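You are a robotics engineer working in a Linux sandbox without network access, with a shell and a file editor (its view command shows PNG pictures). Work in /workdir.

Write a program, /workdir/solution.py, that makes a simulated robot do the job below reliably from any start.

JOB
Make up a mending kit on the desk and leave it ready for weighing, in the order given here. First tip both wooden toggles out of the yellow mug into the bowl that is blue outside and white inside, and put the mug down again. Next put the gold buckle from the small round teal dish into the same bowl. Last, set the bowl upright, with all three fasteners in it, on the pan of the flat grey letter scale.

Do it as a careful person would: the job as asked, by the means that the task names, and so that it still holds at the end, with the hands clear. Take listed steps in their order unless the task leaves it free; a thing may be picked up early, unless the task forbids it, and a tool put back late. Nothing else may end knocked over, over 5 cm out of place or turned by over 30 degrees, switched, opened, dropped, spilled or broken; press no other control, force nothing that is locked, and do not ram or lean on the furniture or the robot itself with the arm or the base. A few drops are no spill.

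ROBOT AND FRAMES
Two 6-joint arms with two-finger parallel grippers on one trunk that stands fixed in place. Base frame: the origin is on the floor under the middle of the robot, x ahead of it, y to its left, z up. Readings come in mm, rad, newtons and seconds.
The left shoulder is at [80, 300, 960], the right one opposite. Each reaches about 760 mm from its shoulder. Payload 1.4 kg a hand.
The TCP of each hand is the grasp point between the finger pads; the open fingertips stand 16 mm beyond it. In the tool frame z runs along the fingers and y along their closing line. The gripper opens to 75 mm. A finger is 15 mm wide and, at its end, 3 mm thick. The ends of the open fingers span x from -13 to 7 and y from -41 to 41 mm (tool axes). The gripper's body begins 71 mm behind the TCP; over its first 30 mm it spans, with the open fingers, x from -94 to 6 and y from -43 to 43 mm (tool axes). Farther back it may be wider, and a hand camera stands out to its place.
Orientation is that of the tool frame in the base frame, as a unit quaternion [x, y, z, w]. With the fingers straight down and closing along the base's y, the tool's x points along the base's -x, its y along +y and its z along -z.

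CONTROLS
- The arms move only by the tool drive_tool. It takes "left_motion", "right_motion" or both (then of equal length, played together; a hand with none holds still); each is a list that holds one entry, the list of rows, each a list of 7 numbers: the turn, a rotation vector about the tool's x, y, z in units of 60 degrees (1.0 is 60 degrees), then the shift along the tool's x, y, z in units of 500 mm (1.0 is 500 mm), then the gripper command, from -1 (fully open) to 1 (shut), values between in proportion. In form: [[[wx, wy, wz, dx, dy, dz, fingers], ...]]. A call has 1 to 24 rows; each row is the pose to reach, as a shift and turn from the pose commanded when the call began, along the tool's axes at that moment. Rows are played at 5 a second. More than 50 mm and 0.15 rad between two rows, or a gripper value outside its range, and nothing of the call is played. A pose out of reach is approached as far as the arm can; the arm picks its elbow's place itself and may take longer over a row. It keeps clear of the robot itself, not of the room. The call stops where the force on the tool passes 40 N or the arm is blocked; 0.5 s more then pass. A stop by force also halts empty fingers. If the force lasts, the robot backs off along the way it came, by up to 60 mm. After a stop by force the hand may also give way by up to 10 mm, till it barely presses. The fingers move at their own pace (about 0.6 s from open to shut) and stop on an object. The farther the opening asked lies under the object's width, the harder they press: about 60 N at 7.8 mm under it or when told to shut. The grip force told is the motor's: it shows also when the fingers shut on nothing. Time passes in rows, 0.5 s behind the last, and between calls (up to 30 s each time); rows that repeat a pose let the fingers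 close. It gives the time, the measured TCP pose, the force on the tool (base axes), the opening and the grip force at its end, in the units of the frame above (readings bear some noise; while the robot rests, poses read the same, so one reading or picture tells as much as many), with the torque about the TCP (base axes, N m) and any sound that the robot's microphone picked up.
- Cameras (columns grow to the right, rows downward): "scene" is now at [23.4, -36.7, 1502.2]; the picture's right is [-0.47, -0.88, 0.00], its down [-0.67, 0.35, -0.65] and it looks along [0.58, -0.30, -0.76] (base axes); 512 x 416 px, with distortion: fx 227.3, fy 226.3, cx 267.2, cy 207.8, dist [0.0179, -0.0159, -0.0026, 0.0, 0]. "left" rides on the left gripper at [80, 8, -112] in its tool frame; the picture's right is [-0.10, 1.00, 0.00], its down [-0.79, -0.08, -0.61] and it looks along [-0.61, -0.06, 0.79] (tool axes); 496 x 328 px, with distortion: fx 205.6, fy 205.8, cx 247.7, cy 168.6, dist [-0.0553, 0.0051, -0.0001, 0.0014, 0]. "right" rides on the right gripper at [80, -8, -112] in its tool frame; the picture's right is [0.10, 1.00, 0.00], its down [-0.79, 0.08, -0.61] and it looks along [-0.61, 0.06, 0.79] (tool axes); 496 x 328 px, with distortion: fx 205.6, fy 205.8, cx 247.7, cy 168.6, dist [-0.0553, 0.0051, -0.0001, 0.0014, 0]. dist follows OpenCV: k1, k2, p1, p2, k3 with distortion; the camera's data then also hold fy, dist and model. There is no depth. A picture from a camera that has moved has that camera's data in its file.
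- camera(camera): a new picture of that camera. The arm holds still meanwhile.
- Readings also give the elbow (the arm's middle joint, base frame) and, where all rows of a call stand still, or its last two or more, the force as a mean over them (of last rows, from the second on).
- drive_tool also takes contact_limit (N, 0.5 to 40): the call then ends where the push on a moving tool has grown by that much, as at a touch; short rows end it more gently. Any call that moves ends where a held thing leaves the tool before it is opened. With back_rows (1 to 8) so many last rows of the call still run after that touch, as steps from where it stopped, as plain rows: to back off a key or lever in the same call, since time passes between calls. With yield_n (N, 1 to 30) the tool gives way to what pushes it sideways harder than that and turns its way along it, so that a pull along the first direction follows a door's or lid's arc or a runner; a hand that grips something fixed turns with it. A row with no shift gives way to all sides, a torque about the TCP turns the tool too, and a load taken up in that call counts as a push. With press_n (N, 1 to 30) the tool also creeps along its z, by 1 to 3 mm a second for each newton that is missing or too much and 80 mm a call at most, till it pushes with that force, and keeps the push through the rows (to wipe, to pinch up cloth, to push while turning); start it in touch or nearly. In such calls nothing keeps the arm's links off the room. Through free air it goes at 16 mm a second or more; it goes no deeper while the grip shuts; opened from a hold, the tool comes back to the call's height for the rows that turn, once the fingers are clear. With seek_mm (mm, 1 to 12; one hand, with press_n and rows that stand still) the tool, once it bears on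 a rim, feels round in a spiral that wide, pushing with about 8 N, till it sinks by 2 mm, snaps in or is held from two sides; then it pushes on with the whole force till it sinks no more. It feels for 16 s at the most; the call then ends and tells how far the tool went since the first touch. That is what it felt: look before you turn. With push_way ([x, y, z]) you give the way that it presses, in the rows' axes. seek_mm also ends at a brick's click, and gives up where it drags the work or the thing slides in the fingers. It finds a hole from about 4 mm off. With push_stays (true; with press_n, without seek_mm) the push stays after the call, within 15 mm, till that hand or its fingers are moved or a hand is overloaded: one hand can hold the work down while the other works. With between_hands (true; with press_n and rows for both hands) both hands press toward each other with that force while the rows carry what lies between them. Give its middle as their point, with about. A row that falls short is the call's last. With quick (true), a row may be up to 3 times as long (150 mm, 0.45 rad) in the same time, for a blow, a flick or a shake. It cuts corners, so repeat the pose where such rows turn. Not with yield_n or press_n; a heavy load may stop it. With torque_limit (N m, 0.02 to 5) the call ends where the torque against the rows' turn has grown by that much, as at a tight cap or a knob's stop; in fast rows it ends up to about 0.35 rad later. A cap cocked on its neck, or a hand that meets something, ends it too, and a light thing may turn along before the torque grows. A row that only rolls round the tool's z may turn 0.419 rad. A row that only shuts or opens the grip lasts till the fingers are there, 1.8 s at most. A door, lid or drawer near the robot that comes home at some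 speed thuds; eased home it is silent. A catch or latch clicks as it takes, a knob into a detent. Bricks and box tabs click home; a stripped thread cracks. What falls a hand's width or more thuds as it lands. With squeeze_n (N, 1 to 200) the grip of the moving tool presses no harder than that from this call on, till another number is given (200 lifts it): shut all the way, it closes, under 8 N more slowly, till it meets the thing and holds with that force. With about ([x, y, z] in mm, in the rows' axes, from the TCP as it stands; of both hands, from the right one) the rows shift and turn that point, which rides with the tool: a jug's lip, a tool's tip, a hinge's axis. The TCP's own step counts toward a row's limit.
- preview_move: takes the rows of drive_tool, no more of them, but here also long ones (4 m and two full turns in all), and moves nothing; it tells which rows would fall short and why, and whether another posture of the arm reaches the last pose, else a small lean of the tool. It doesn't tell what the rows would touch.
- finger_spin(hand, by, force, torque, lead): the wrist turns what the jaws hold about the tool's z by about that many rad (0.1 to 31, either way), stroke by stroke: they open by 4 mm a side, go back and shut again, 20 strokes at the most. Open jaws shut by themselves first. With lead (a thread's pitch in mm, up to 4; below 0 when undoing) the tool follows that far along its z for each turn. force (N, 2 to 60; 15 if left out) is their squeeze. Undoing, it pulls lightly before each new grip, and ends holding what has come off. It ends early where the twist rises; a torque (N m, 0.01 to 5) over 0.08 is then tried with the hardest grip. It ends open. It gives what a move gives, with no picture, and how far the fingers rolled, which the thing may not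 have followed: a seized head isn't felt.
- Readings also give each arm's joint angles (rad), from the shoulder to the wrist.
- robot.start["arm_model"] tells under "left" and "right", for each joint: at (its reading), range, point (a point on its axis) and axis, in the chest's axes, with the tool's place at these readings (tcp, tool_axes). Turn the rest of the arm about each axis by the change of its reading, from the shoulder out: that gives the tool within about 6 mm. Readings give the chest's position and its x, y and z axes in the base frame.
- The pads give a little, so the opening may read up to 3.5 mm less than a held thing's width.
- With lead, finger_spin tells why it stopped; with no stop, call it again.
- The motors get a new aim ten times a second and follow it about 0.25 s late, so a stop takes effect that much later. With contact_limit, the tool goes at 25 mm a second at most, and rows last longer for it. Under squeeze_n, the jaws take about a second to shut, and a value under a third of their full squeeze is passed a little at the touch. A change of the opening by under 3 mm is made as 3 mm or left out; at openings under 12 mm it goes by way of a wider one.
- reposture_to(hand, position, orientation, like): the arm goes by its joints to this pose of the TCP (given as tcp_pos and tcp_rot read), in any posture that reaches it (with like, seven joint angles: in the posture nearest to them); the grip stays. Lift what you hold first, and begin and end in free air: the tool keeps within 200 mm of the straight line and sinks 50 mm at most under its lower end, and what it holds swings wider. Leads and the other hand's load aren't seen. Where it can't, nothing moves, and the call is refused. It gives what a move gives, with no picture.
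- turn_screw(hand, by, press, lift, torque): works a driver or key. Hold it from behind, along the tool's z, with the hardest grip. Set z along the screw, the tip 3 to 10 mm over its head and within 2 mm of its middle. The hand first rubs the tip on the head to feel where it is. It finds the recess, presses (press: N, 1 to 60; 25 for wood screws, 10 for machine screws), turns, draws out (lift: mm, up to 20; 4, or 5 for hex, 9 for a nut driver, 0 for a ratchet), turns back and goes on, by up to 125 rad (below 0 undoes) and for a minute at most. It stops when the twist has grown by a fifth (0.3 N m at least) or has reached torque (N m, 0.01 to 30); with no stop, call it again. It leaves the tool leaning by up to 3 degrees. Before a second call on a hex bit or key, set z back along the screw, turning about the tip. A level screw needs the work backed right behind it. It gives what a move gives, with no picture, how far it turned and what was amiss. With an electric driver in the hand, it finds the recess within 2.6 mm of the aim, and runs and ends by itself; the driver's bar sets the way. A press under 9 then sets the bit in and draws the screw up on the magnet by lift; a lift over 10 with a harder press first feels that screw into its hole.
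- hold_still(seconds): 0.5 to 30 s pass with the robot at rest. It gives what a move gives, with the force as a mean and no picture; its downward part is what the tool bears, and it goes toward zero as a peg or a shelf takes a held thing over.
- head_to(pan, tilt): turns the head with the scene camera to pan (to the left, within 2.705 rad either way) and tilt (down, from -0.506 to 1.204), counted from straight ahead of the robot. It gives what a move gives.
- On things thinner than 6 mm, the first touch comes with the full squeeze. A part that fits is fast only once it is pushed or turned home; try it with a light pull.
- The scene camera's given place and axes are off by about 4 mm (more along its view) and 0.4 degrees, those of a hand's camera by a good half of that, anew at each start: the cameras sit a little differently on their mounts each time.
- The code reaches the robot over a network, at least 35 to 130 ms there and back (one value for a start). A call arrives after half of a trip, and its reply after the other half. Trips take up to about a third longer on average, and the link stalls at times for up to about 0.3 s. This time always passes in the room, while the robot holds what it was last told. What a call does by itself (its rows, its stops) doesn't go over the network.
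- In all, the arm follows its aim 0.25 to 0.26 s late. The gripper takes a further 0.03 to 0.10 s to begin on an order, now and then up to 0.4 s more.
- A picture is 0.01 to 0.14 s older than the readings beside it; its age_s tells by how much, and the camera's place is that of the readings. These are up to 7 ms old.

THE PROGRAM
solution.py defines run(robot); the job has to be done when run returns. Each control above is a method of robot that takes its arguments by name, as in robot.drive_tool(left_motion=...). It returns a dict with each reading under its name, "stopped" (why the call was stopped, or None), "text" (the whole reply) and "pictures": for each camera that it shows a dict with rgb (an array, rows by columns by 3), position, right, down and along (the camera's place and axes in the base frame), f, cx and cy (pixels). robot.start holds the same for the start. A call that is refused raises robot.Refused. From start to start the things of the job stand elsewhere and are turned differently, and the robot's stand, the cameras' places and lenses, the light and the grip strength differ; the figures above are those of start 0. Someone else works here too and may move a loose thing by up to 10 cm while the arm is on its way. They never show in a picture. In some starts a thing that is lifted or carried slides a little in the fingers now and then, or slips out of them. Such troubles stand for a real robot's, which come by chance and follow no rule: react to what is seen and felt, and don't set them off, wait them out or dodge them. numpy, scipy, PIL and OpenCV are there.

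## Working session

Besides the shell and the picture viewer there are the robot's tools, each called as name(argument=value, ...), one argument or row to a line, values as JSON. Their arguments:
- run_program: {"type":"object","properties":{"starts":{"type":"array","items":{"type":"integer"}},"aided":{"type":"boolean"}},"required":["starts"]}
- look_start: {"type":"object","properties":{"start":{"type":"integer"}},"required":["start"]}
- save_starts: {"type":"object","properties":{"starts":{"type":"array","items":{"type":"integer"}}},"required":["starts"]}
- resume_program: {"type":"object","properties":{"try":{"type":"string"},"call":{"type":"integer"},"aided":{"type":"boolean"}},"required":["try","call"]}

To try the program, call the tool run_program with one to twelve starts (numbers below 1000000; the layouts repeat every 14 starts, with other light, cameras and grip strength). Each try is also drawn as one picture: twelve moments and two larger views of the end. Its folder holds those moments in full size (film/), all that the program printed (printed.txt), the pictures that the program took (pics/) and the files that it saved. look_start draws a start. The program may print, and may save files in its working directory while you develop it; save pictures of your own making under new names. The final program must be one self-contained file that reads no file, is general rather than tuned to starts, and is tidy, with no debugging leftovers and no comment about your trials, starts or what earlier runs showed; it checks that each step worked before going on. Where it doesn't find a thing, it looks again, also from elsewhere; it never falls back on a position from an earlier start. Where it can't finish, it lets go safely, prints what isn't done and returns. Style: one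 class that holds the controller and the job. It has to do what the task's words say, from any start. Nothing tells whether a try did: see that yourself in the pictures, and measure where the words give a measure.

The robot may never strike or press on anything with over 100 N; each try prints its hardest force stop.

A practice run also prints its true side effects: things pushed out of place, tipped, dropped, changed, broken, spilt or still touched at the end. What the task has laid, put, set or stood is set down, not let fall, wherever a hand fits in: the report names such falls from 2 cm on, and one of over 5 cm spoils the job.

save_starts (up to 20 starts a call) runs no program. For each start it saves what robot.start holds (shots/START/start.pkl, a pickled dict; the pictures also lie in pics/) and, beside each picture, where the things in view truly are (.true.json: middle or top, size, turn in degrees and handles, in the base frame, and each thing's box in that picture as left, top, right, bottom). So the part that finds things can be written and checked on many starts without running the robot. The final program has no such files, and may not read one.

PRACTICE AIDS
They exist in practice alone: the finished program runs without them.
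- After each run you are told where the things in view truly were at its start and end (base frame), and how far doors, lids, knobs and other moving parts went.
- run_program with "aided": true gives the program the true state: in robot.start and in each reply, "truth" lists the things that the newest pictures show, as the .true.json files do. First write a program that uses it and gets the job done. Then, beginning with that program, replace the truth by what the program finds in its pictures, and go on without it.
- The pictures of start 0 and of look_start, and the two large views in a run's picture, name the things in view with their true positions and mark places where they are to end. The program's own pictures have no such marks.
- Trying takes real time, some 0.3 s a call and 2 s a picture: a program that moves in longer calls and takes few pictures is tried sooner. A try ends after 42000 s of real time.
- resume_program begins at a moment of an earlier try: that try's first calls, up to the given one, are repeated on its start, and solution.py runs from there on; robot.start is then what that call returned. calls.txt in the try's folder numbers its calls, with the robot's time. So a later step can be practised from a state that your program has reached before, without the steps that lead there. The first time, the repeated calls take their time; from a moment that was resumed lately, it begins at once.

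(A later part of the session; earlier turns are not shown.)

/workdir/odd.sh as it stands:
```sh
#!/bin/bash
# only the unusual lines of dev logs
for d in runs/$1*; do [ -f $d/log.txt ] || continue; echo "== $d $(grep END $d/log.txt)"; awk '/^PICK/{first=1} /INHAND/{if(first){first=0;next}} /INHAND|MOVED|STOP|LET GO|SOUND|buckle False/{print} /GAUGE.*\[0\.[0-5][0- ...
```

```bash
cd /workdir && cat src/d_plan.py
```

```text
    # ------------------------------------------------------------------ room to move

    def margin(self, hand, joints, load):
        """How far true joint angles, and the commands for them, stay within the limits."""
        read = joints - self.offsets(hand)
        both = np.stack([read, read - self.sag(hand, read, load)])
        room = np.minimum(both - JOINT_LOW, JOINT_HIGH - both) * (1, 1, 0.4, 1, 1, 1)
        return room.min(axis=(0, -1))

    def distance(self, points, names):
        """How far points are from the robot's body and from the things named."""
        gaps = [corner_distance(points[..., 0] - PLATE_FRONT, points[..., 2] - PLATE_TOP)]
        gaps += [corner_distance(np.linalg.norm(points[..., :2] - base[:2], axis=-1) - BASE_RADIUS,
                                 points[..., 2] - BASE_TOP) for base in ARM_BASE.values()]
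        if 'desk' in names:
            gaps.append(points[..., 2] - DESK - 5)
        for name in names & self.things.keys():
            x, y, z = np.moveaxis(carried(np.linalg.inv(self.things[name]), points), -1, 0)
            if name == 'scale':
                gaps.append(corner_distance(beyond(SCALE_SIZE, x, y), z))
            if name == 'mug':
                z = np.maximum(z, MUG_HEIGHT - z)
                gaps.append(corner_distance(np.maximum(np.abs(x - 56) - 20, np.abs(y) - 8), z - 84))
            if name in RIMS:
                gaps.append(corner_distance(np.hypot(x, y) - RIMS[name][0] - 1, z - RIMS[name][1]))
        return np.min(gaps, axis=0)

    def clearance(self, hand, joints, load, touching=()):
        """The least gap round an arm and its load. The things named may be touched by the
        load, and by fingers that hold no vessel."""
        *frames, tool = arm_frames(hand, joints)
        elbow, wrist = frames[2][..., None, :3, 3], frames[3][..., None, :3, 3]
        opening = 20 if load else WORK_OPENING if touching else FULL_OPENING
        finger = FINGER_BALLS + (0, opening / 2, 0, 0)
        balls, ends = HAND_BALLS, np.vstack([finger, finger * (1, -1, 1, 1)])
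        names = {'desk', 'scale', *RIMS}
        if load:
            names.discard(load[0])
            if load[0] in WALLS:
                balls, ends = np.vstack([balls, ends]), ends[:0]
            ends = np.vstack([ends, np.insert(carried(load[1], outline(load[0])), 3, 0, axis=1)])
        body = np.concatenate([carried(tool, balls[:, :3]), wrist, (elbow + wrist) / 2], -2)
        radii, sizes, ends = np.r_[balls[:, 3], 42, 45], ends[:, 3], carried(tool, ends[:, :3])
        *frames, tool = arm_frames(other_than(hand), self.resting(other_than(hand)))
        others = np.vstack([carried(tool, np.array([(0, 0, -20), (-44, 0, -110), HAND_CAMERA])),
                            frames[3][:3, 3], frames[2][:3, 3]])
        apart = np.linalg.norm(body[..., None, :] - others, axis=-1) - (65, 90, 45, 70, 80)
        return np.min([(self.distance(body, names) - radii).min(-1),
                       (body[..., 2] - DESK - LITTER - radii).min(-1),
                       (self.distance(ends, names - set(touching)) - sizes).min(-1),
                       (apart.min(-1) - radii).min(-1)], axis=0)

    def strain(self, hand, tools, load=None, touching=()):
        """A cost for each row of tool poses: nought with room to spare, or up to IMPOSSIBLE."""
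        joints = joints_for(hand, tools)
        margin = self.margin(hand, joints, load).min(1)
        gap = np.zeros_like(margin)
        gap[margin > 0] = self.clearance(hand, joints[margin > 0], load, touching).min(1)
        return 3 * ramp(margin, rad(9), 0) ** 2 + 3 * ramp(gap, 25, 0) ** 2 + IMPOSSIBLE * (gap < 2)

    def route(self, hand, goal, land=True):
        """True joint angles from here to a tool pose, lifted just over what lies between."""
        load, start = self.held[hand], self.aimed_tool(hand)
        ends = joints_for(hand, np.array([start, goal]))
        count = int(max(np.linalg.norm(goal[:3, 3] - start[:3, 3]) / (18 if load else 28),
                        np.abs(ends[1] - ends[0]).max() / 0.09)) + 2
        tools = tool_at(hand, np.linspace(*ends, count))
        tools[:, 2, 3] = np.linspace(start[2, 3], goal[2, 3], count)
        if load and load[0] in WALLS and upright(start @ load[1]):
            level = Rotation.from_rotvec(np.cross((tools @ load[1])[:, :3, 2], (0, 0, 1)))
            tools[1:-1, :3, :3] = (level.as_matrix() @ tools[:, :3, :3])[1:-1]
        lifts = np.arange(0, 141, 5.)
        joints = np.clip(joints_for(hand, shift(0, 0, lifts[:, None]) @ tools),
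                         JOINT_LOW + self.offsets(hand), JOINT_HIGH + self.offsets(hand))
        needed = np.minimum(self.clearance(hand, joints, load), 18).argmax(0)
        apart = np.abs(np.arange(count) - np.arange(count)[:, None])
        levels = (needed - 4 * np.maximum(apart - 1, 0)).max(1)
        return np.vstack([joints[levels[0]:0:-3, 0][::-1], joints[levels, np.arange(count)],
                          *([joints[levels[-1]:0:-3, -1], ends[1]] if land else [])])

    # ------------------------------------------------------------------ plans
    # A plan is a cost and a row of tool poses: the first in free air, the last at the work.

    def plan_view(self, hand, point, slope, side):
        """The camera looks down on a point at some slope, from some angle beside the arm."""
        aside, lean, steep, reach = combinations(
            rad(np.arange(-60, 61, 15)), rad(np.arange(0, 51, 10)), rad(np.arange(30, 71, 8)),
            (170., 210., 260., 320.))
        tools = (shift(*point) @ turn(2, bearing_of(point - ARM_BASE[hand]) + aside)
                 @ turn(1, steep) @ shift(-reach, 0, 0) @ turn(1, -steep)
                 @ fingers_down(0, lean) @ shift(*-HAND_CAMERA))[:, None]
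        return cheapest(self.strain(hand, tools) + ((rad(68) - steep - lean) / rad(12)) ** 2
                        + ((steep - slope) / rad(15)) ** 2 + ((aside - side) / rad(35)) ** 2
                        + ((reach - 200) / 100) ** 2, tools)

    def plan_handle(self, hand):
        """A grasp of the mug's handle from which the mug can be tipped out. The hand comes from
        behind or, where it cannot reach that far, from above."""
        grasps = handle_grasp(rad([46, 52]))
        tipping = np.array([self.plan_tipping(hand, grasp)[0] for grasp in grasps])
        tools = self.things['mug'] @ np.vstack([way_in(grasps), way_in(grasps, 18, 38)])
        return cheapest(self.strain(hand, tools, None, ['mug']) + 0.3 * twist(hand, tools)
                        + np.r_[tipping, tipping + 1], tools)

    def plan_rim(self, hand):
        """A grasp of the mug's rim from which the mug can be stood with its handle in reach."""
        angle, side, lean = combinations(rad(np.arange(60, 301, 12)), (-1, 1), rad([15, 30, 42, 50]))
        grasps = turn(2, angle) @ rim_grasp(side, lean)
        tools = self.things['mug'] @ way_in(grasps)
        cost = self.strain(hand, tools, None, ['mug']) + 0.3 * twist(hand, tools) + 2 * lean ** 2
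        liking, spots = self.spots_for(hand, 'mug', by_rim=True)
        for i in np.flatnonzero(cost < IMPOSSIBLE):
            cost[i] += min(liking + self.strain(hand, way_down(spots @ grasps[i], LIFT),
                                                ('mug', np.linalg.inv(grasps[i])), ['desk']))
        return cheapest(cost, tools)

    def plan_tipping(self, hand, grasp):
        """Tipping the mug over the bowl, as far as the wrist allows, toward whichever bearing."""
        bearing, lip, rise, short, lag = combinations(
            rad(np.arange(0, 360, 10)), rad(np.arange(150, 211, 15)), (0, 17, 34), rad([0, 5, 10]),
            (0, 0.25, 0.6, 1))
        ways = np.array([bearing, lip, rise, LAST_TILT - short, lag])[..., None]
        tools = tipping_poses(self.things['mug'], self.things['bowl'], *ways) @ grasp
        joints = joints_for(hand, tools[:, ::3])
        standing = joints_for(hand, self.things['mug'] @ grasp)
        side = wrapped(bearing_of((self.things['bowl'] - self.things['mug'])[:, 3]) - bearing)
        return cheapest(self.strain(hand, tools[:, ::3], ('mug', np.linalg.inv(grasp)), ['bowl'])
                        + rise / 25 + short / rad(2.5) + 2 * lag + side ** 2
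                        + 0.3 * np.linalg.norm(joints[:, 0] - standing, axis=1)
                        + 0.3 * (np.diff(joints, axis=1) ** 2).sum((1, 2)), tools)

    def plan_buckle(self, hand):
        """A pinch of the buckle, best by its long sides, the fingertips on what it lies on.
        The farther the hand leans back here, the more upright it can carry the buckle."""
        quarter, lean, x, y = combinations(np.arange(4), rad(np.arange(-20, 36, 5)), (0, -4, 4),
                                           (0, -3, 3))
        tips = self.things['buckle'] @ turn(2, quarter * np.pi / 2) @ shift(x, y, 0)
        tools = way_in(tips @ shift(0, 0, 5 * np.abs(np.sin(lean))) @ fingers_down(0, lean)
                       @ shift(3 - 5 * ramp(lean, 0, rad(20)), 0, -FINGER_TIP))
        cost = (0.3 * twist(hand, tools) + 0.4 * (quarter % 2) + 6 * (lean + rad(20))
                + np.hypot(x, y) / 10 + self.plan_laying(hand)[0])
        under = ['desk', 'scale']
        if self.buckle_in_dish is not None:
            under.append('dish')
            along, across = np.abs(np.linalg.solve(tips, self.things['dish'][None])[:, :2, 3]).T
            half = np.where(quarter % 2, *BUCKLE_SIZE) / 2 + PINCH_ROOM + 3
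            cost += np.maximum(np.hypot(along + 10, across + half) + 4 - DISH_FLOOR_RADIUS, 0) / 2
        return cheapest(cost + self.strain(hand, tools, None, under), tools)

    def plan_upending(self, hand):
        """The pinched buckle is turned on end, low and near its place, so that its weight
        pulls it along the fingertips and not off them."""
        here, bowl = self.held_pose(hand)[:3, 3], self.things['bowl'][:3, 3]
        aside, lean, rise, part = combinations(rad(np.arange(-90, 91, 15)), rad([35, 45, 55, 65]),
                                               (20., 35., 50., 70.), (0, 0.15, 0.3))
        spots = here + (bowl - here) * (1, 1, 0) * part[:, None]
        tools = (shift(0, 0, rise) @ shift(*spots.T)
                 @ fingers_down(bearing_of(spots - ARM_BASE[hand]) + aside, lean)
                 @ shift(0, 0, -FINGER_TIP))[:, None]
        effort = np.abs(joints_for(hand, tools[:, 0]) - self.joints(hand)).max(1)
        return cheapest(self.strain(hand, tools, self.held[hand]) + effort + 4 * np.cos(lean)
                        + rise / 50 + part + 0.2 * twist(hand, tools), tools)

    def plan_laying(self, hand):
        """From beside the bowl, the buckle goes over the rim on end and down to the floor."""
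        bowl = self.things['bowl'][:3, 3]
        aside, side, first, less, last = (choice[:, None] for choice in combinations(
            rad(np.arange(-90, 91, 15)), rad(np.arange(-60, 61, 20)), rad([42, 52, 62, 70]),
            rad([10, 18]), rad([28, 38])))
        out, ahead, heights = np.array(LAYING).T
        side_bearing = bearing_of(self.things['buckle'][:3, 3] - bowl) + side
        leans = np.hstack([first, first - less / 3, first - less, last])
        tools = (shift(out * np.cos(side_bearing), out * np.sin(side_bearing), heights)
                 @ shift(*bowl) @ turn(2, bearing_of(bowl - ARM_BASE[hand]) + aside)
                 @ shift(ahead, 0, 0) @ fingers_down(0, leans) @ shift(0, 0, -FINGER_TIP))
        liking = 2 * np.cos(leans).sum(1) + (0.3 * aside ** 2 + side ** 2)[:, 0]
        return cheapest(self.strain(hand, tools, None, ['bowl', 'desk']) + liking, tools)

    def plan_bowl(self, hand):
        """A grasp of the bowl's wall from which the bowl can be stood on the pan."""
        plans = []
        for side, lean in zip(*combinations((-1, 1), rad([0, 15, 30, 45, 53]))):
            grasp = bowl_grasp(side, lean)
            tools = way_in(self.things['bowl'] @ turn(2, rad(np.arange(0, 360, 7.5))) @ grasp)
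            cost, tools = cheapest(self.strain(hand, tools, None, ['bowl'])
                                   + 0.3 * twist(hand, tools) + 2 * lean ** 2, tools)
            plans.append((cost + self.plan_weighing(hand, grasp, tools[-1])[0], tools))
        return cheapest(*zip(*plans))

    def plan_weighing(self, hand, grasp, start):
        """The bowl comes down on the pan's middle, or a little nearer if that is beyond reach."""
        pan = self.pan()
        yaw, short = combinations(rad(np.arange(0, 360, 7.5)), np.arange(0, 31, 6.))
        tools = way_down(shift(*pan) @ turn(2, bearing_of(ARM_BASE[hand] - pan)) @ shift(short, 0, 0)
                         @ turn(2, yaw) @ grasp, 22)
        effort = np.linalg.norm(joints_for(hand, tools[:, 0]) - joints_for(hand, start), axis=1)
        return cheapest(self.strain(hand, tools, ('bowl', np.linalg.inv(grasp)), ['scale', 'desk'])
                        + 0.5 * effort + (short / 13) ** 2, tools)

    def plan_return(self, hand):
        """A held thing goes back to where it stood; not quite level, if room is lacking."""
        name, grasp = self.held[hand][0], self.grasp(hand)
        by_rim = name == 'mug' and abs(bearing_of(grasp[:, 3])) > rad(30)
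        liking, spots = self.spots_for(hand, name, by_rim)
        spot, cant = combinations(np.arange(len(spots)), rad(np.arange(-16, 17, 8)))
        tools = spots[spot] @ grasp @ turn(1, cant)
        lowest = carried(tools @ self.held[hand][1], outline(name))[..., 2].min(1)
        tools = way_down(shift(0, 0, spots[0, 2, 3] - lowest) @ tools, LIFT)
        under = ['desk', 'scale'] + ['dish'] * (name == 'buckle')
        return cheapest(self.strain(hand, tools, self.held[hand], under) + liking[spot]
                        + (cant / rad(7)) ** 2, tools)

    def spots_for(self, hand, name, by_rim):
        """Costs and poses for setting a thing down near its place. A mug that is held by its
        rim is to stand so that its handle can be taken, even if it turns out a little askew."""
        x, y, yaw = combinations(*[np.arange(-30, 31, 15.)] * 2, wrapped(YAWS[::4]))
        place = self.things[name] if upright(self.things[name]) else self.mug_place
        spots, handle = shift(x, y, 0) @ place @ turn(2, yaw), handle_grasp(rad(52))
        cost = np.hypot(x, y) / 12 + np.abs(yaw)
        for askew in rad([-10, 0, 10]) if by_rim else ():
            tools = way_in(spots @ turn(2, askew) @ handle)
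            strain = self.strain(hand, tools, (name, np.linalg.inv(handle)), ['desk', 'scale'])
            cost += np.minimum(strain, 4) + 0.6 * twist(hand, tools)
        return cost, spots

    def spot_aside(self, plan):
        """The cost and pose of the spot for the bowl that best makes room for a plan. It lies
        toward the other things, so that it is on the desk."""
        bowl = self.things['bowl']
        others = [self.things[name] - bowl for name in self.things.keys() - {'bowl', 'buckle'}]
        bearing, way = combinations([bearing_of((a + b)[:, 3]) for i, a in enumerate(others)
                                     for b in others[i:]], (40, 75))
        spots = shift(way * np.cos(bearing), way * np.sin(bearing), 0) @ bowl
        gap = self.distance(carried(spots, outline('bowl')), {'mug', 'dish', 'scale'}).min(1)
        cost = way / 40 + IMPOSSIBLE * (gap < 8)
        for i in np.flatnonzero(cost < IMPOSSIBLE):
            self.things['bowl'] = spots[i]
            cost[i] += self.least_cost(plan)
        self.things['bowl'] = bowl
        return cheapest(cost, spots)

    def least_cost(self, plan):
        return min(plan(hand)[0] for hand in HANDS)

    def pan(self):
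        return (self.things['scale'] @ shift(PAN_SHIFT, 0, 0))[:3, 3]
```

```bash
cd /workdir && cat src/e_job.py
```

```text
    # ------------------------------------------------------------------ handling

    def swung(self, hand, toward, most):
        """An arm's first joint angles, with only its base turned toward some others."""
        joints = self.home[hand] + self.offsets(hand)
        joints[0] += np.clip(toward[0] - joints[0], -most, most)
        return joints

    def resting(self, hand):
        """The joint angles at which an arm waits, or will wait once it is parked."""
        return self.swung(hand, self.joints(hand), rad(7))

    def gate(self, hand, toward):
        """The pose through which a hand comes and goes, clear of whatever it waits beside."""
        return tool_at(hand, self.swung(hand, toward, rad(22)))

    def park(self, hand):
        """Take an arm back, the way that it came, to near its first place."""
        if hand in self.at_work:
            self.opening[hand] = FULL_OPENING
            for goal in self.gate(hand, self.joints(hand)), tool_at(hand, self.resting(hand)):
                self.follow(hand, self.route(hand, goal, land=False))
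            self.at_work.remove(hand)

    def unfold(self, hand):
        """Move a hand straight outward if its camera is close to the arm's base."""
        tool, base = self.aimed_tool(hand), self.aim[hand][0]
        room = np.linalg.norm((carried(tool, HAND_CAMERA[None])[0] - ARM_BASE[hand])[:2])
        if room < BASE_RADIUS + 45:
            way = BASE_RADIUS + 75 - room
            self.slide(hand, shift(way * np.cos(base), way * np.sin(base), 0) @ tool, step=30)
            self.home[hand] = self.aim[hand]

    def travel(self, hand, goal):
        """Take a hand to a tool pose, and the other one out of its way."""
        self.park(other_than(hand))
        if hand not in self.at_work:
            self.at_work.add(hand)
            self.unfold(hand)
            gate = self.gate(hand, joints_for(hand, goal))
            self.follow(hand, self.route(hand, gate, land=False), pause=0)
        self.follow(hand, self.route(hand, goal))

    def choose(self, plan):
        """The hand that suits a plan best, with a liking for the one that is at work."""
        return min(HANDS, key=lambda hand: (plan(hand)[0] + self.mishaps[hand]
                                            - 1.5 * (hand in self.at_work)))

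    def require(self, *names):
        for name in names:
            if name not in self.things:
                raise RuntimeError(f'the {name} was not found')

    def not_shown(self, camera, names):
        view = self.look(camera, everywhere=True)
        return {name for name in names if not self.shows(view, name)}

    def survey(self):
        """Find the things; where one does not show, look from elsewhere."""
        pan, tilt = self.reading['head pan, tilt']
        missing = self.not_shown('scene', {'scale', *RIMS})
        for hand in HANDS:
            if missing & RIMS.keys():
                missing = self.not_shown(hand, missing)
        for turned in (0.5, -0.5, 1.1, -1.1):
            if missing:
                self.reading = self.robot.head_to(pan=float(np.clip(pan + turned, -2.7, 2.7)),
                                                  tilt=0.9)
                missing = self.not_shown('scene', missing)
        if abs(self.reading['head pan, tilt'][0] - pan) > 0.1:
            self.reading = self.robot.head_to(pan=float(pan), tilt=float(tilt))
        for hand in HANDS:
            if missing:
                gaze = 550 * np.array([np.cos(pan), np.sin(pan), 0]) - ARM_BASE[hand]
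                self.travel(hand, shift(0, 0, 60) @ self.gate(hand, [bearing_of(gaze)]))
                missing = self.not_shown(hand, self.not_shown('scene', missing))
                self.park(hand)

    def middle(self, name):
        return (self.things[name] @ shift(0, 0, 0.6 * RIMS.get(name, (0, 0))[1]))[:3, 3]

    def inspect(self, name, hand=None, slope=rad(42), side=0.):
        """A hand camera's view of a thing from close by, following it if it has been moved."""
        for further in (0, 0, 0.7, -0.7):
            point = self.middle(name)

            def plan(hand):
                return self.plan_view(hand, point, slope, side + further)

            looker = hand if hand and plan(hand)[0] < IMPOSSIBLE else self.choose(plan)
            cost, tools = plan(looker)
            if cost >= IMPOSSIBLE:
                break
            self.opening[looker] = FULL_OPENING
            self.travel(looker, tools[0])
            view = self.look(looker)
            if not self.shows(view, name):
                self.look('scene')
            elif np.linalg.norm(self.middle(name) - point) < 45:
                return view
        raise RuntimeError(f'the {name} does not show from close by')

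    def sighted(self, hand, name):
        """Look for a thing and correct its place. One that a load is to go to may be hidden
        under that load, as long as it shows nowhere else."""
        scene = self.look('scene')
        if self.held[hand] and (self.shows(scene, name) or self.hides(scene, name)):
            return True
        return self.shows(self.look(hand), name) or self.shows(scene, name)

    def close_in(self, hand, name, plan):
        """Go to a plan's first pose, till the thing is seen to lie as planned. Gives its poses."""
        for _ in range(4):
            cost, tools = plan(hand)
            if cost >= IMPOSSIBLE:
                raise RuntimeError(f'the {hand} hand cannot get at the {name}')
            planned_for, load = self.things[name], self.held[hand]
            self.travel(hand, tools[0])
            if np.linalg.norm(self.lag(hand)) > 24:
                raise RuntimeError(f'something holds the {hand} arm back')
            self.settle(hand)
            if not self.sighted(hand, name):
                raise RuntimeError(f'the {name} is lost from sight')
            corrected = self.things[name] @ np.linalg.inv(planned_for) @ tools
            if load:
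                self.gauge(hand)
                corrected = corrected @ load[1] @ np.linalg.inv(self.held[hand][1])
            change = np.linalg.solve(tools[-1], corrected[-1])
            if np.linalg.norm(change[:3, 3]) < 12 and np.linalg.norm(rotation_vector(change)) < 0.1:
                self.slide(hand, corrected[0])
                return corrected
        raise RuntimeError(f'the {name} does not stay in its place')

    def approach(self, name, plan):
        """Look at a thing from close by and bring the hand that suits the plan before it.
        Gives that hand and the pose of its grasp."""
        for _ in range(3):
            hand = self.choose(plan)
            tool = plan(hand)[1][-1]
            side = bearing_of(tool[:, 2] - tool[:, 0]) - bearing_of(tool[:3, 3] - ARM_BASE[hand])
            self.inspect(name, hand, side=np.clip(wrapped(side) / 2, -0.5, 0.5))
            if self.choose(plan) != hand:
                hand = other_than(hand)
                self.inspect(name, hand)
            inspected, self.opening[hand] = self.things[name], FULL_OPENING
            tools = self.close_in(hand, name, plan)
            if np.linalg.norm((self.things[name] - inspected)[:3, 3]) < 25:
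                return hand, tools[-1]
        raise RuntimeError(f'the {name} does not stay in its place')

    def make_room(self, plan):
        """Shift the bowl, if that makes a plan possible."""
        cost, spot = self.spot_aside(plan)
        if cost < IMPOSSIBLE:
            hand = self.pick_up('bowl', self.plan_bowl)
            self.note_place('bowl', spot, 6.)
            self.put_back(hand)

    def pick_up(self, name, plan):
        """Grasp a thing and lift it a little. Gives the hand that holds it."""
        if name != 'bowl' and self.least_cost(plan) >= IMPOSSIBLE:
            self.make_room(plan)
        hand, tool = self.approach(name, plan)
        tool = self.reach_in(hand, name, tool)
        self.handled.add(name)
        self.fingers(hand, 0)
        self.held[hand] = name, np.linalg.solve(tool, self.things[name])
        self.check_hold(hand)
        grasp, width = self.grasp(hand), self.width(hand)
        self.slide(hand, shift(0, 0, LIFT) @ tool, step=6)
        self.check_hold(hand)
        self.gauge(hand)
        slid = np.linalg.solve(grasp, self.grasp(hand))[:3, 3]
        narrowed = name == 'buckle' and self.width(hand) < width - 3
        if narrowed or np.linalg.norm(slid) > 11 and slid[2] < 0:
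            raise RuntimeError(f'the {name} has slid in the fingers')
        self.settle(hand, 7)
        return hand

    def reach_in(self, hand, name, tool):
        """Bring the open fingers round a thing. Gives the pose of the grasp, corrected."""
        grasp = np.linalg.solve(self.things[name], tool)
        if name == 'buckle':
            return self.straddle(hand, tool, np.abs(grasp[:2, 1]) @ BUCKLE_SIZE)
        self.fingers(hand, WORK_OPENING, pause=2)
        self.slide(hand, tool, step=8)
        self.settle(hand)
        if name == 'mug' and name in self.look(hand)['seen']:
            if np.linalg.norm((self.things[name] @ grasp - tool)[:3, 3]) > 14:
                raise RuntimeError('the mug is not between the fingers')
            tool = self.things[name] @ grasp
            self.slide(hand, tool)
            self.settle(hand)
        return tool

    def straddle(self, hand, tool, width):
        """Stand the fingertips close beside a flat thing of some width, on what it lies on."""
        self.fingers(hand, width + 2 * PINCH_ROOM, pause=2)
        self.slide(hand, shift(0, 0, 7) @ tool, step=8)
        self.settle(hand)
        self.touch_down(hand)
        self.fingers(hand, width + PINCH_ROOM, pause=2)
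        self.touch_down(hand)
        return shift(0, 0, (self.tool(hand) - tool)[2, 3]) @ tool

    def holds(self, hand):
        return SHUT < self.width(hand) < WIDEST_GRIPS[self.held[hand][0]]

    def check_hold(self, hand):
        if not self.holds(hand):
            raise RuntimeError(f'the {hand} hand has no hold of the {self.held[hand][0]}')

    def set_down(self, hand, tool):
        """Lower a held thing till it stands, let it take its own weight, let go and back off."""
        self.slide(hand, shift(0, 0, -4) @ tool, step=5)
        self.check_hold(hand)
        name, place = self.held[hand][0], self.held_pose(hand)
        self.held[hand], self.trim[hand] = None, np.zeros(6)
        self.follow(hand, [self.joints(hand)])
        if name in RIMS:
            place[2, 3] = self.ground(place)
            self.note_place(name, place, 6.)
        self.withdraw(hand)

    def withdraw(self, hand, opening=WORK_OPENING):
        """Open the fingers, gently at first, unless they are shut on nothing. Draw them back
        or, where that lacks room, upward."""
        if self.width(hand) > SHUT:
            self.fingers(hand, min(self.width(hand) + 10, opening))
            self.fingers(hand, opening, pause=2)
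        ways = np.array([way_in(self.aimed_tool(hand))[:1], way_down(self.aimed_tool(hand), 45)[:1]])
        cost = self.strain(hand, ways, None, ['desk', 'scale', *RIMS]) + (0, 4)
        self.slide(hand, *cheapest(np.minimum(cost, IMPOSSIBLE), ways)[1], step=10)

    def put_back(self, hand):
        above, tool = self.plan_return(hand)[1]
        if np.linalg.norm((tool - self.tool(hand))[:3, 3]) > 40:
            self.travel(hand, above)
            self.settle(hand, 4)
            self.gauge(hand)
            above, tool = self.plan_return(hand)[1]
            self.slide(hand, above)
        self.set_down(hand, tool)

    def let_go(self):
        """After trouble: set down what is still held, free the fingers, and clear the view."""
        for hand in list(self.at_work):
            if self.held[hand]:
                self.fingers(hand, 0)
            if self.held[hand] and self.holds(hand):
                self.put_back(hand)
            else:
                if self.held[hand]:
                    self.note_loss(hand)
                self.withdraw(hand, self.opening[hand] or WORK_OPENING)
            self.park(hand)
            self.anchor(hand)

    def note_loss(self, hand):
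        """A thing has left the fingers: it is to be looked for under them."""
        name, pose = self.held[hand][0], self.held_pose(hand)
        self.held[hand] = None
        pose[2, 3] = self.ground(pose)
        if name == 'buckle':
            self.things[name], self.buckle_in_dish = shift(*pose[:3, 3]), None
        else:
            self.note_place(name, pose, 30.)

    # ------------------------------------------------------------------ the job

    def tip_toggles(self):
        self.require('mug', 'bowl')
        if not upright(self.things['mug']) or self.least_cost(self.plan_handle) >= IMPOSSIBLE:
            self.put_back(self.pick_up('mug', self.plan_rim))
        hand = self.pick_up('mug', self.plan_handle)
        tools = self.close_in(hand, 'bowl', lambda hand: self.plan_tipping(hand, self.grasp(hand)))
        joints = joints_for(hand, tools)
        self.follow(hand, joints, pause=5)
        self.follow(hand, joints[::-1])
        self.put_back(hand)

    def right_mug(self):
        if not upright(self.things['mug']):
            self.put_back(self.pick_up('mug', self.plan_rim))

    def lay_buckle(self):
        self.require('dish', 'bowl')
        hand = self.pick_up('buckle', self.plan_buckle)
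        cost, tools = self.plan_upending(hand)
        if cost < IMPOSSIBLE:
            self.travel(hand, tools[0])
        self.slide(hand, *self.close_in(hand, 'bowl', self.plan_laying)[1:], step=22, pause=0)
        self.check_hold(hand)
        self.held[hand] = None
        self.withdraw(hand, self.width(hand) + 14)

    def weigh_bowl(self):
        self.require('bowl', 'scale')
        hand = self.pick_up('bowl', self.plan_bowl)
        tools = self.close_in(
            hand, 'scale', lambda hand: self.plan_weighing(hand, self.grasp(hand), self.tool(hand)))
        self.set_down(hand, tools[-1])

    def look_into_bowl(self, buckle):
        """Whether the buckle, or else both toggles, show in the bowl from one of three sides."""
        self.require('bowl')
        for side in (0., 0.8, -0.8):
            view = self.inspect('bowl', slope=rad(62), side=side)
            toggles, gold = self.bowl_contents(view)
            if gold if buckle else toggles >= 2:
                return True
        return False

    def toggles_are_in(self):
        return self.look_into_bowl(buckle=False)

    def mug_stands(self):
        if not (self.shows(self.look('scene'), 'mug') and upright(self.things['mug'])):
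            self.inspect('mug')
        return upright(self.things['mug'])

    def buckle_is_in(self):
        return self.look_into_bowl(buckle=True)

    def bowl_is_on_pan(self):
        self.require('bowl', 'scale')
        for hand in HANDS:
            self.park(hand)
        if self.not_shown('scene', {'bowl', 'scale'}):
            self.survey()
            self.inspect('bowl')
        off = self.things['bowl'][:3, 3] - self.pan()
        return abs(off[2]) < 5 and np.linalg.norm(off) < 36

    def achieve(self, step, is_done):
        """Do a step till it is seen to be done, some times at the most."""
        troubled, self.mishaps = False, dict.fromkeys(HANDS, 0)
        for _ in range(6):
            try:
                if troubled:
                    self.let_go()
                    self.survey()
                    if is_done():
                        return True
                step()
                if is_done():
                    return True
                troubled = False
            except (RuntimeError, self.robot.Refused) as trouble:
                print(f'Trouble: {trouble}')
                troubled = True
                for hand in self.at_work:
                    self.mishaps[hand] += 1
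        return False

    def run(self):
        steps = [('tip both toggles into the bowl', self.tip_toggles, self.toggles_are_in),
                 ('stand the mug on the desk', self.right_mug, self.mug_stands),
                 ('put the buckle into the bowl', self.lay_buckle, self.buckle_is_in),
                 ('set the bowl on the scale', self.weigh_bowl, self.bowl_is_on_pan)]
        self.survey()
        while steps and self.achieve(*steps[0][1:]):
            steps.pop(0)
        if not steps:
            print('The mending kit stands on the scale.')
            return
        try:
            self.let_go()
        except (RuntimeError, self.robot.Refused) as trouble:
            print(f'Trouble: {trouble}')
        print('Not done: ' + '; '.join(step[0] for step in steps))


def run(robot):
    MendingKit(robot).run()
```

```bash
cd /workdir && cp -r src src_ctx11a && ./odd.sh 038
```

```text
== runs/038_start210 END t 207.5 calls 128
  INHAND #27 mug tilt-off -1 loc [-9.  1. 46.] w 13.8
  MOVED #30 mug [-2. -5. -6.] tcp-to-it 47
  STOP 50 clock: 79.5 | left_tcp_pos: [306.6, 300.2, 1034.1] | left_tcp_rot: [0.0, 0.969, -0.001, 0.247] | left_wrist_force: [0.0, 0.6, -0.5] | left_w
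  INHAND #50 buckle tilt-off -10 loc [-9. -1. 54.] w 0.0
LET GO 50
  MOVED #59 mug [67. 36.  0.] tcp-to-it 245
  INHAND #109 bowl tilt-off 8 loc [25. 55. 35.] w 9.7
#112 GAUGE [-0.  2. -7.] [ 2. -9. -0.] tcp at [  4. -70.  58.] [0.34] tilt 9 true 8
  INHAND #113 bowl tilt-off 1 loc [25. 55. 35.] w 9.7
#118 GAUGE [-6.  0.  5.] [-3.  1. -4.] tcp at [ 11. -70.  58.] [0.17] tilt 0 true 1
  contents (582,0) (578,0) (564,0) (564,0) (516,410)
== runs/038_start211 END t 154.3 calls 95
#78 GAUGE [ 0. -0. -0.] [0. 0. 0.] tcp at [37. 59. 52.] [0.49] tilt 1 true 2
  contents (541,0) (379,446)
== runs/038_start212 END t 159.6 calls 101
LET GO 67
  MOVED #71 bowl [13. 94.  0.] tcp-to-it 240
  MOVED #71 buckle [ 18. 104.   0.] tcp-to-it 256
#92 GAUGE [ 1.  0. -0.] [1. 0. 1.] tcp at [ 41. -57.  57.] [0.22] tilt 1 true 1
  contents (522,0) (410,478)
== runs/038_start213 END t 160.6 calls 90
  contents (544,0) (552,451)
== runs/038_start215 END t 190.9 calls 120
LET GO 50
  contents (514,0) (516,0) (527,0) (509,0) (482,498)
== runs/038_start216 END t 158.3 calls 92
  INHAND #24 mug tilt-off -3 loc [-11.  -2.  51.] w 13.7
  INHAND #26 mug tilt-off 3 loc [-28.  -2.  46.] w 13.7
  contents (617,0) (455,423)
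```

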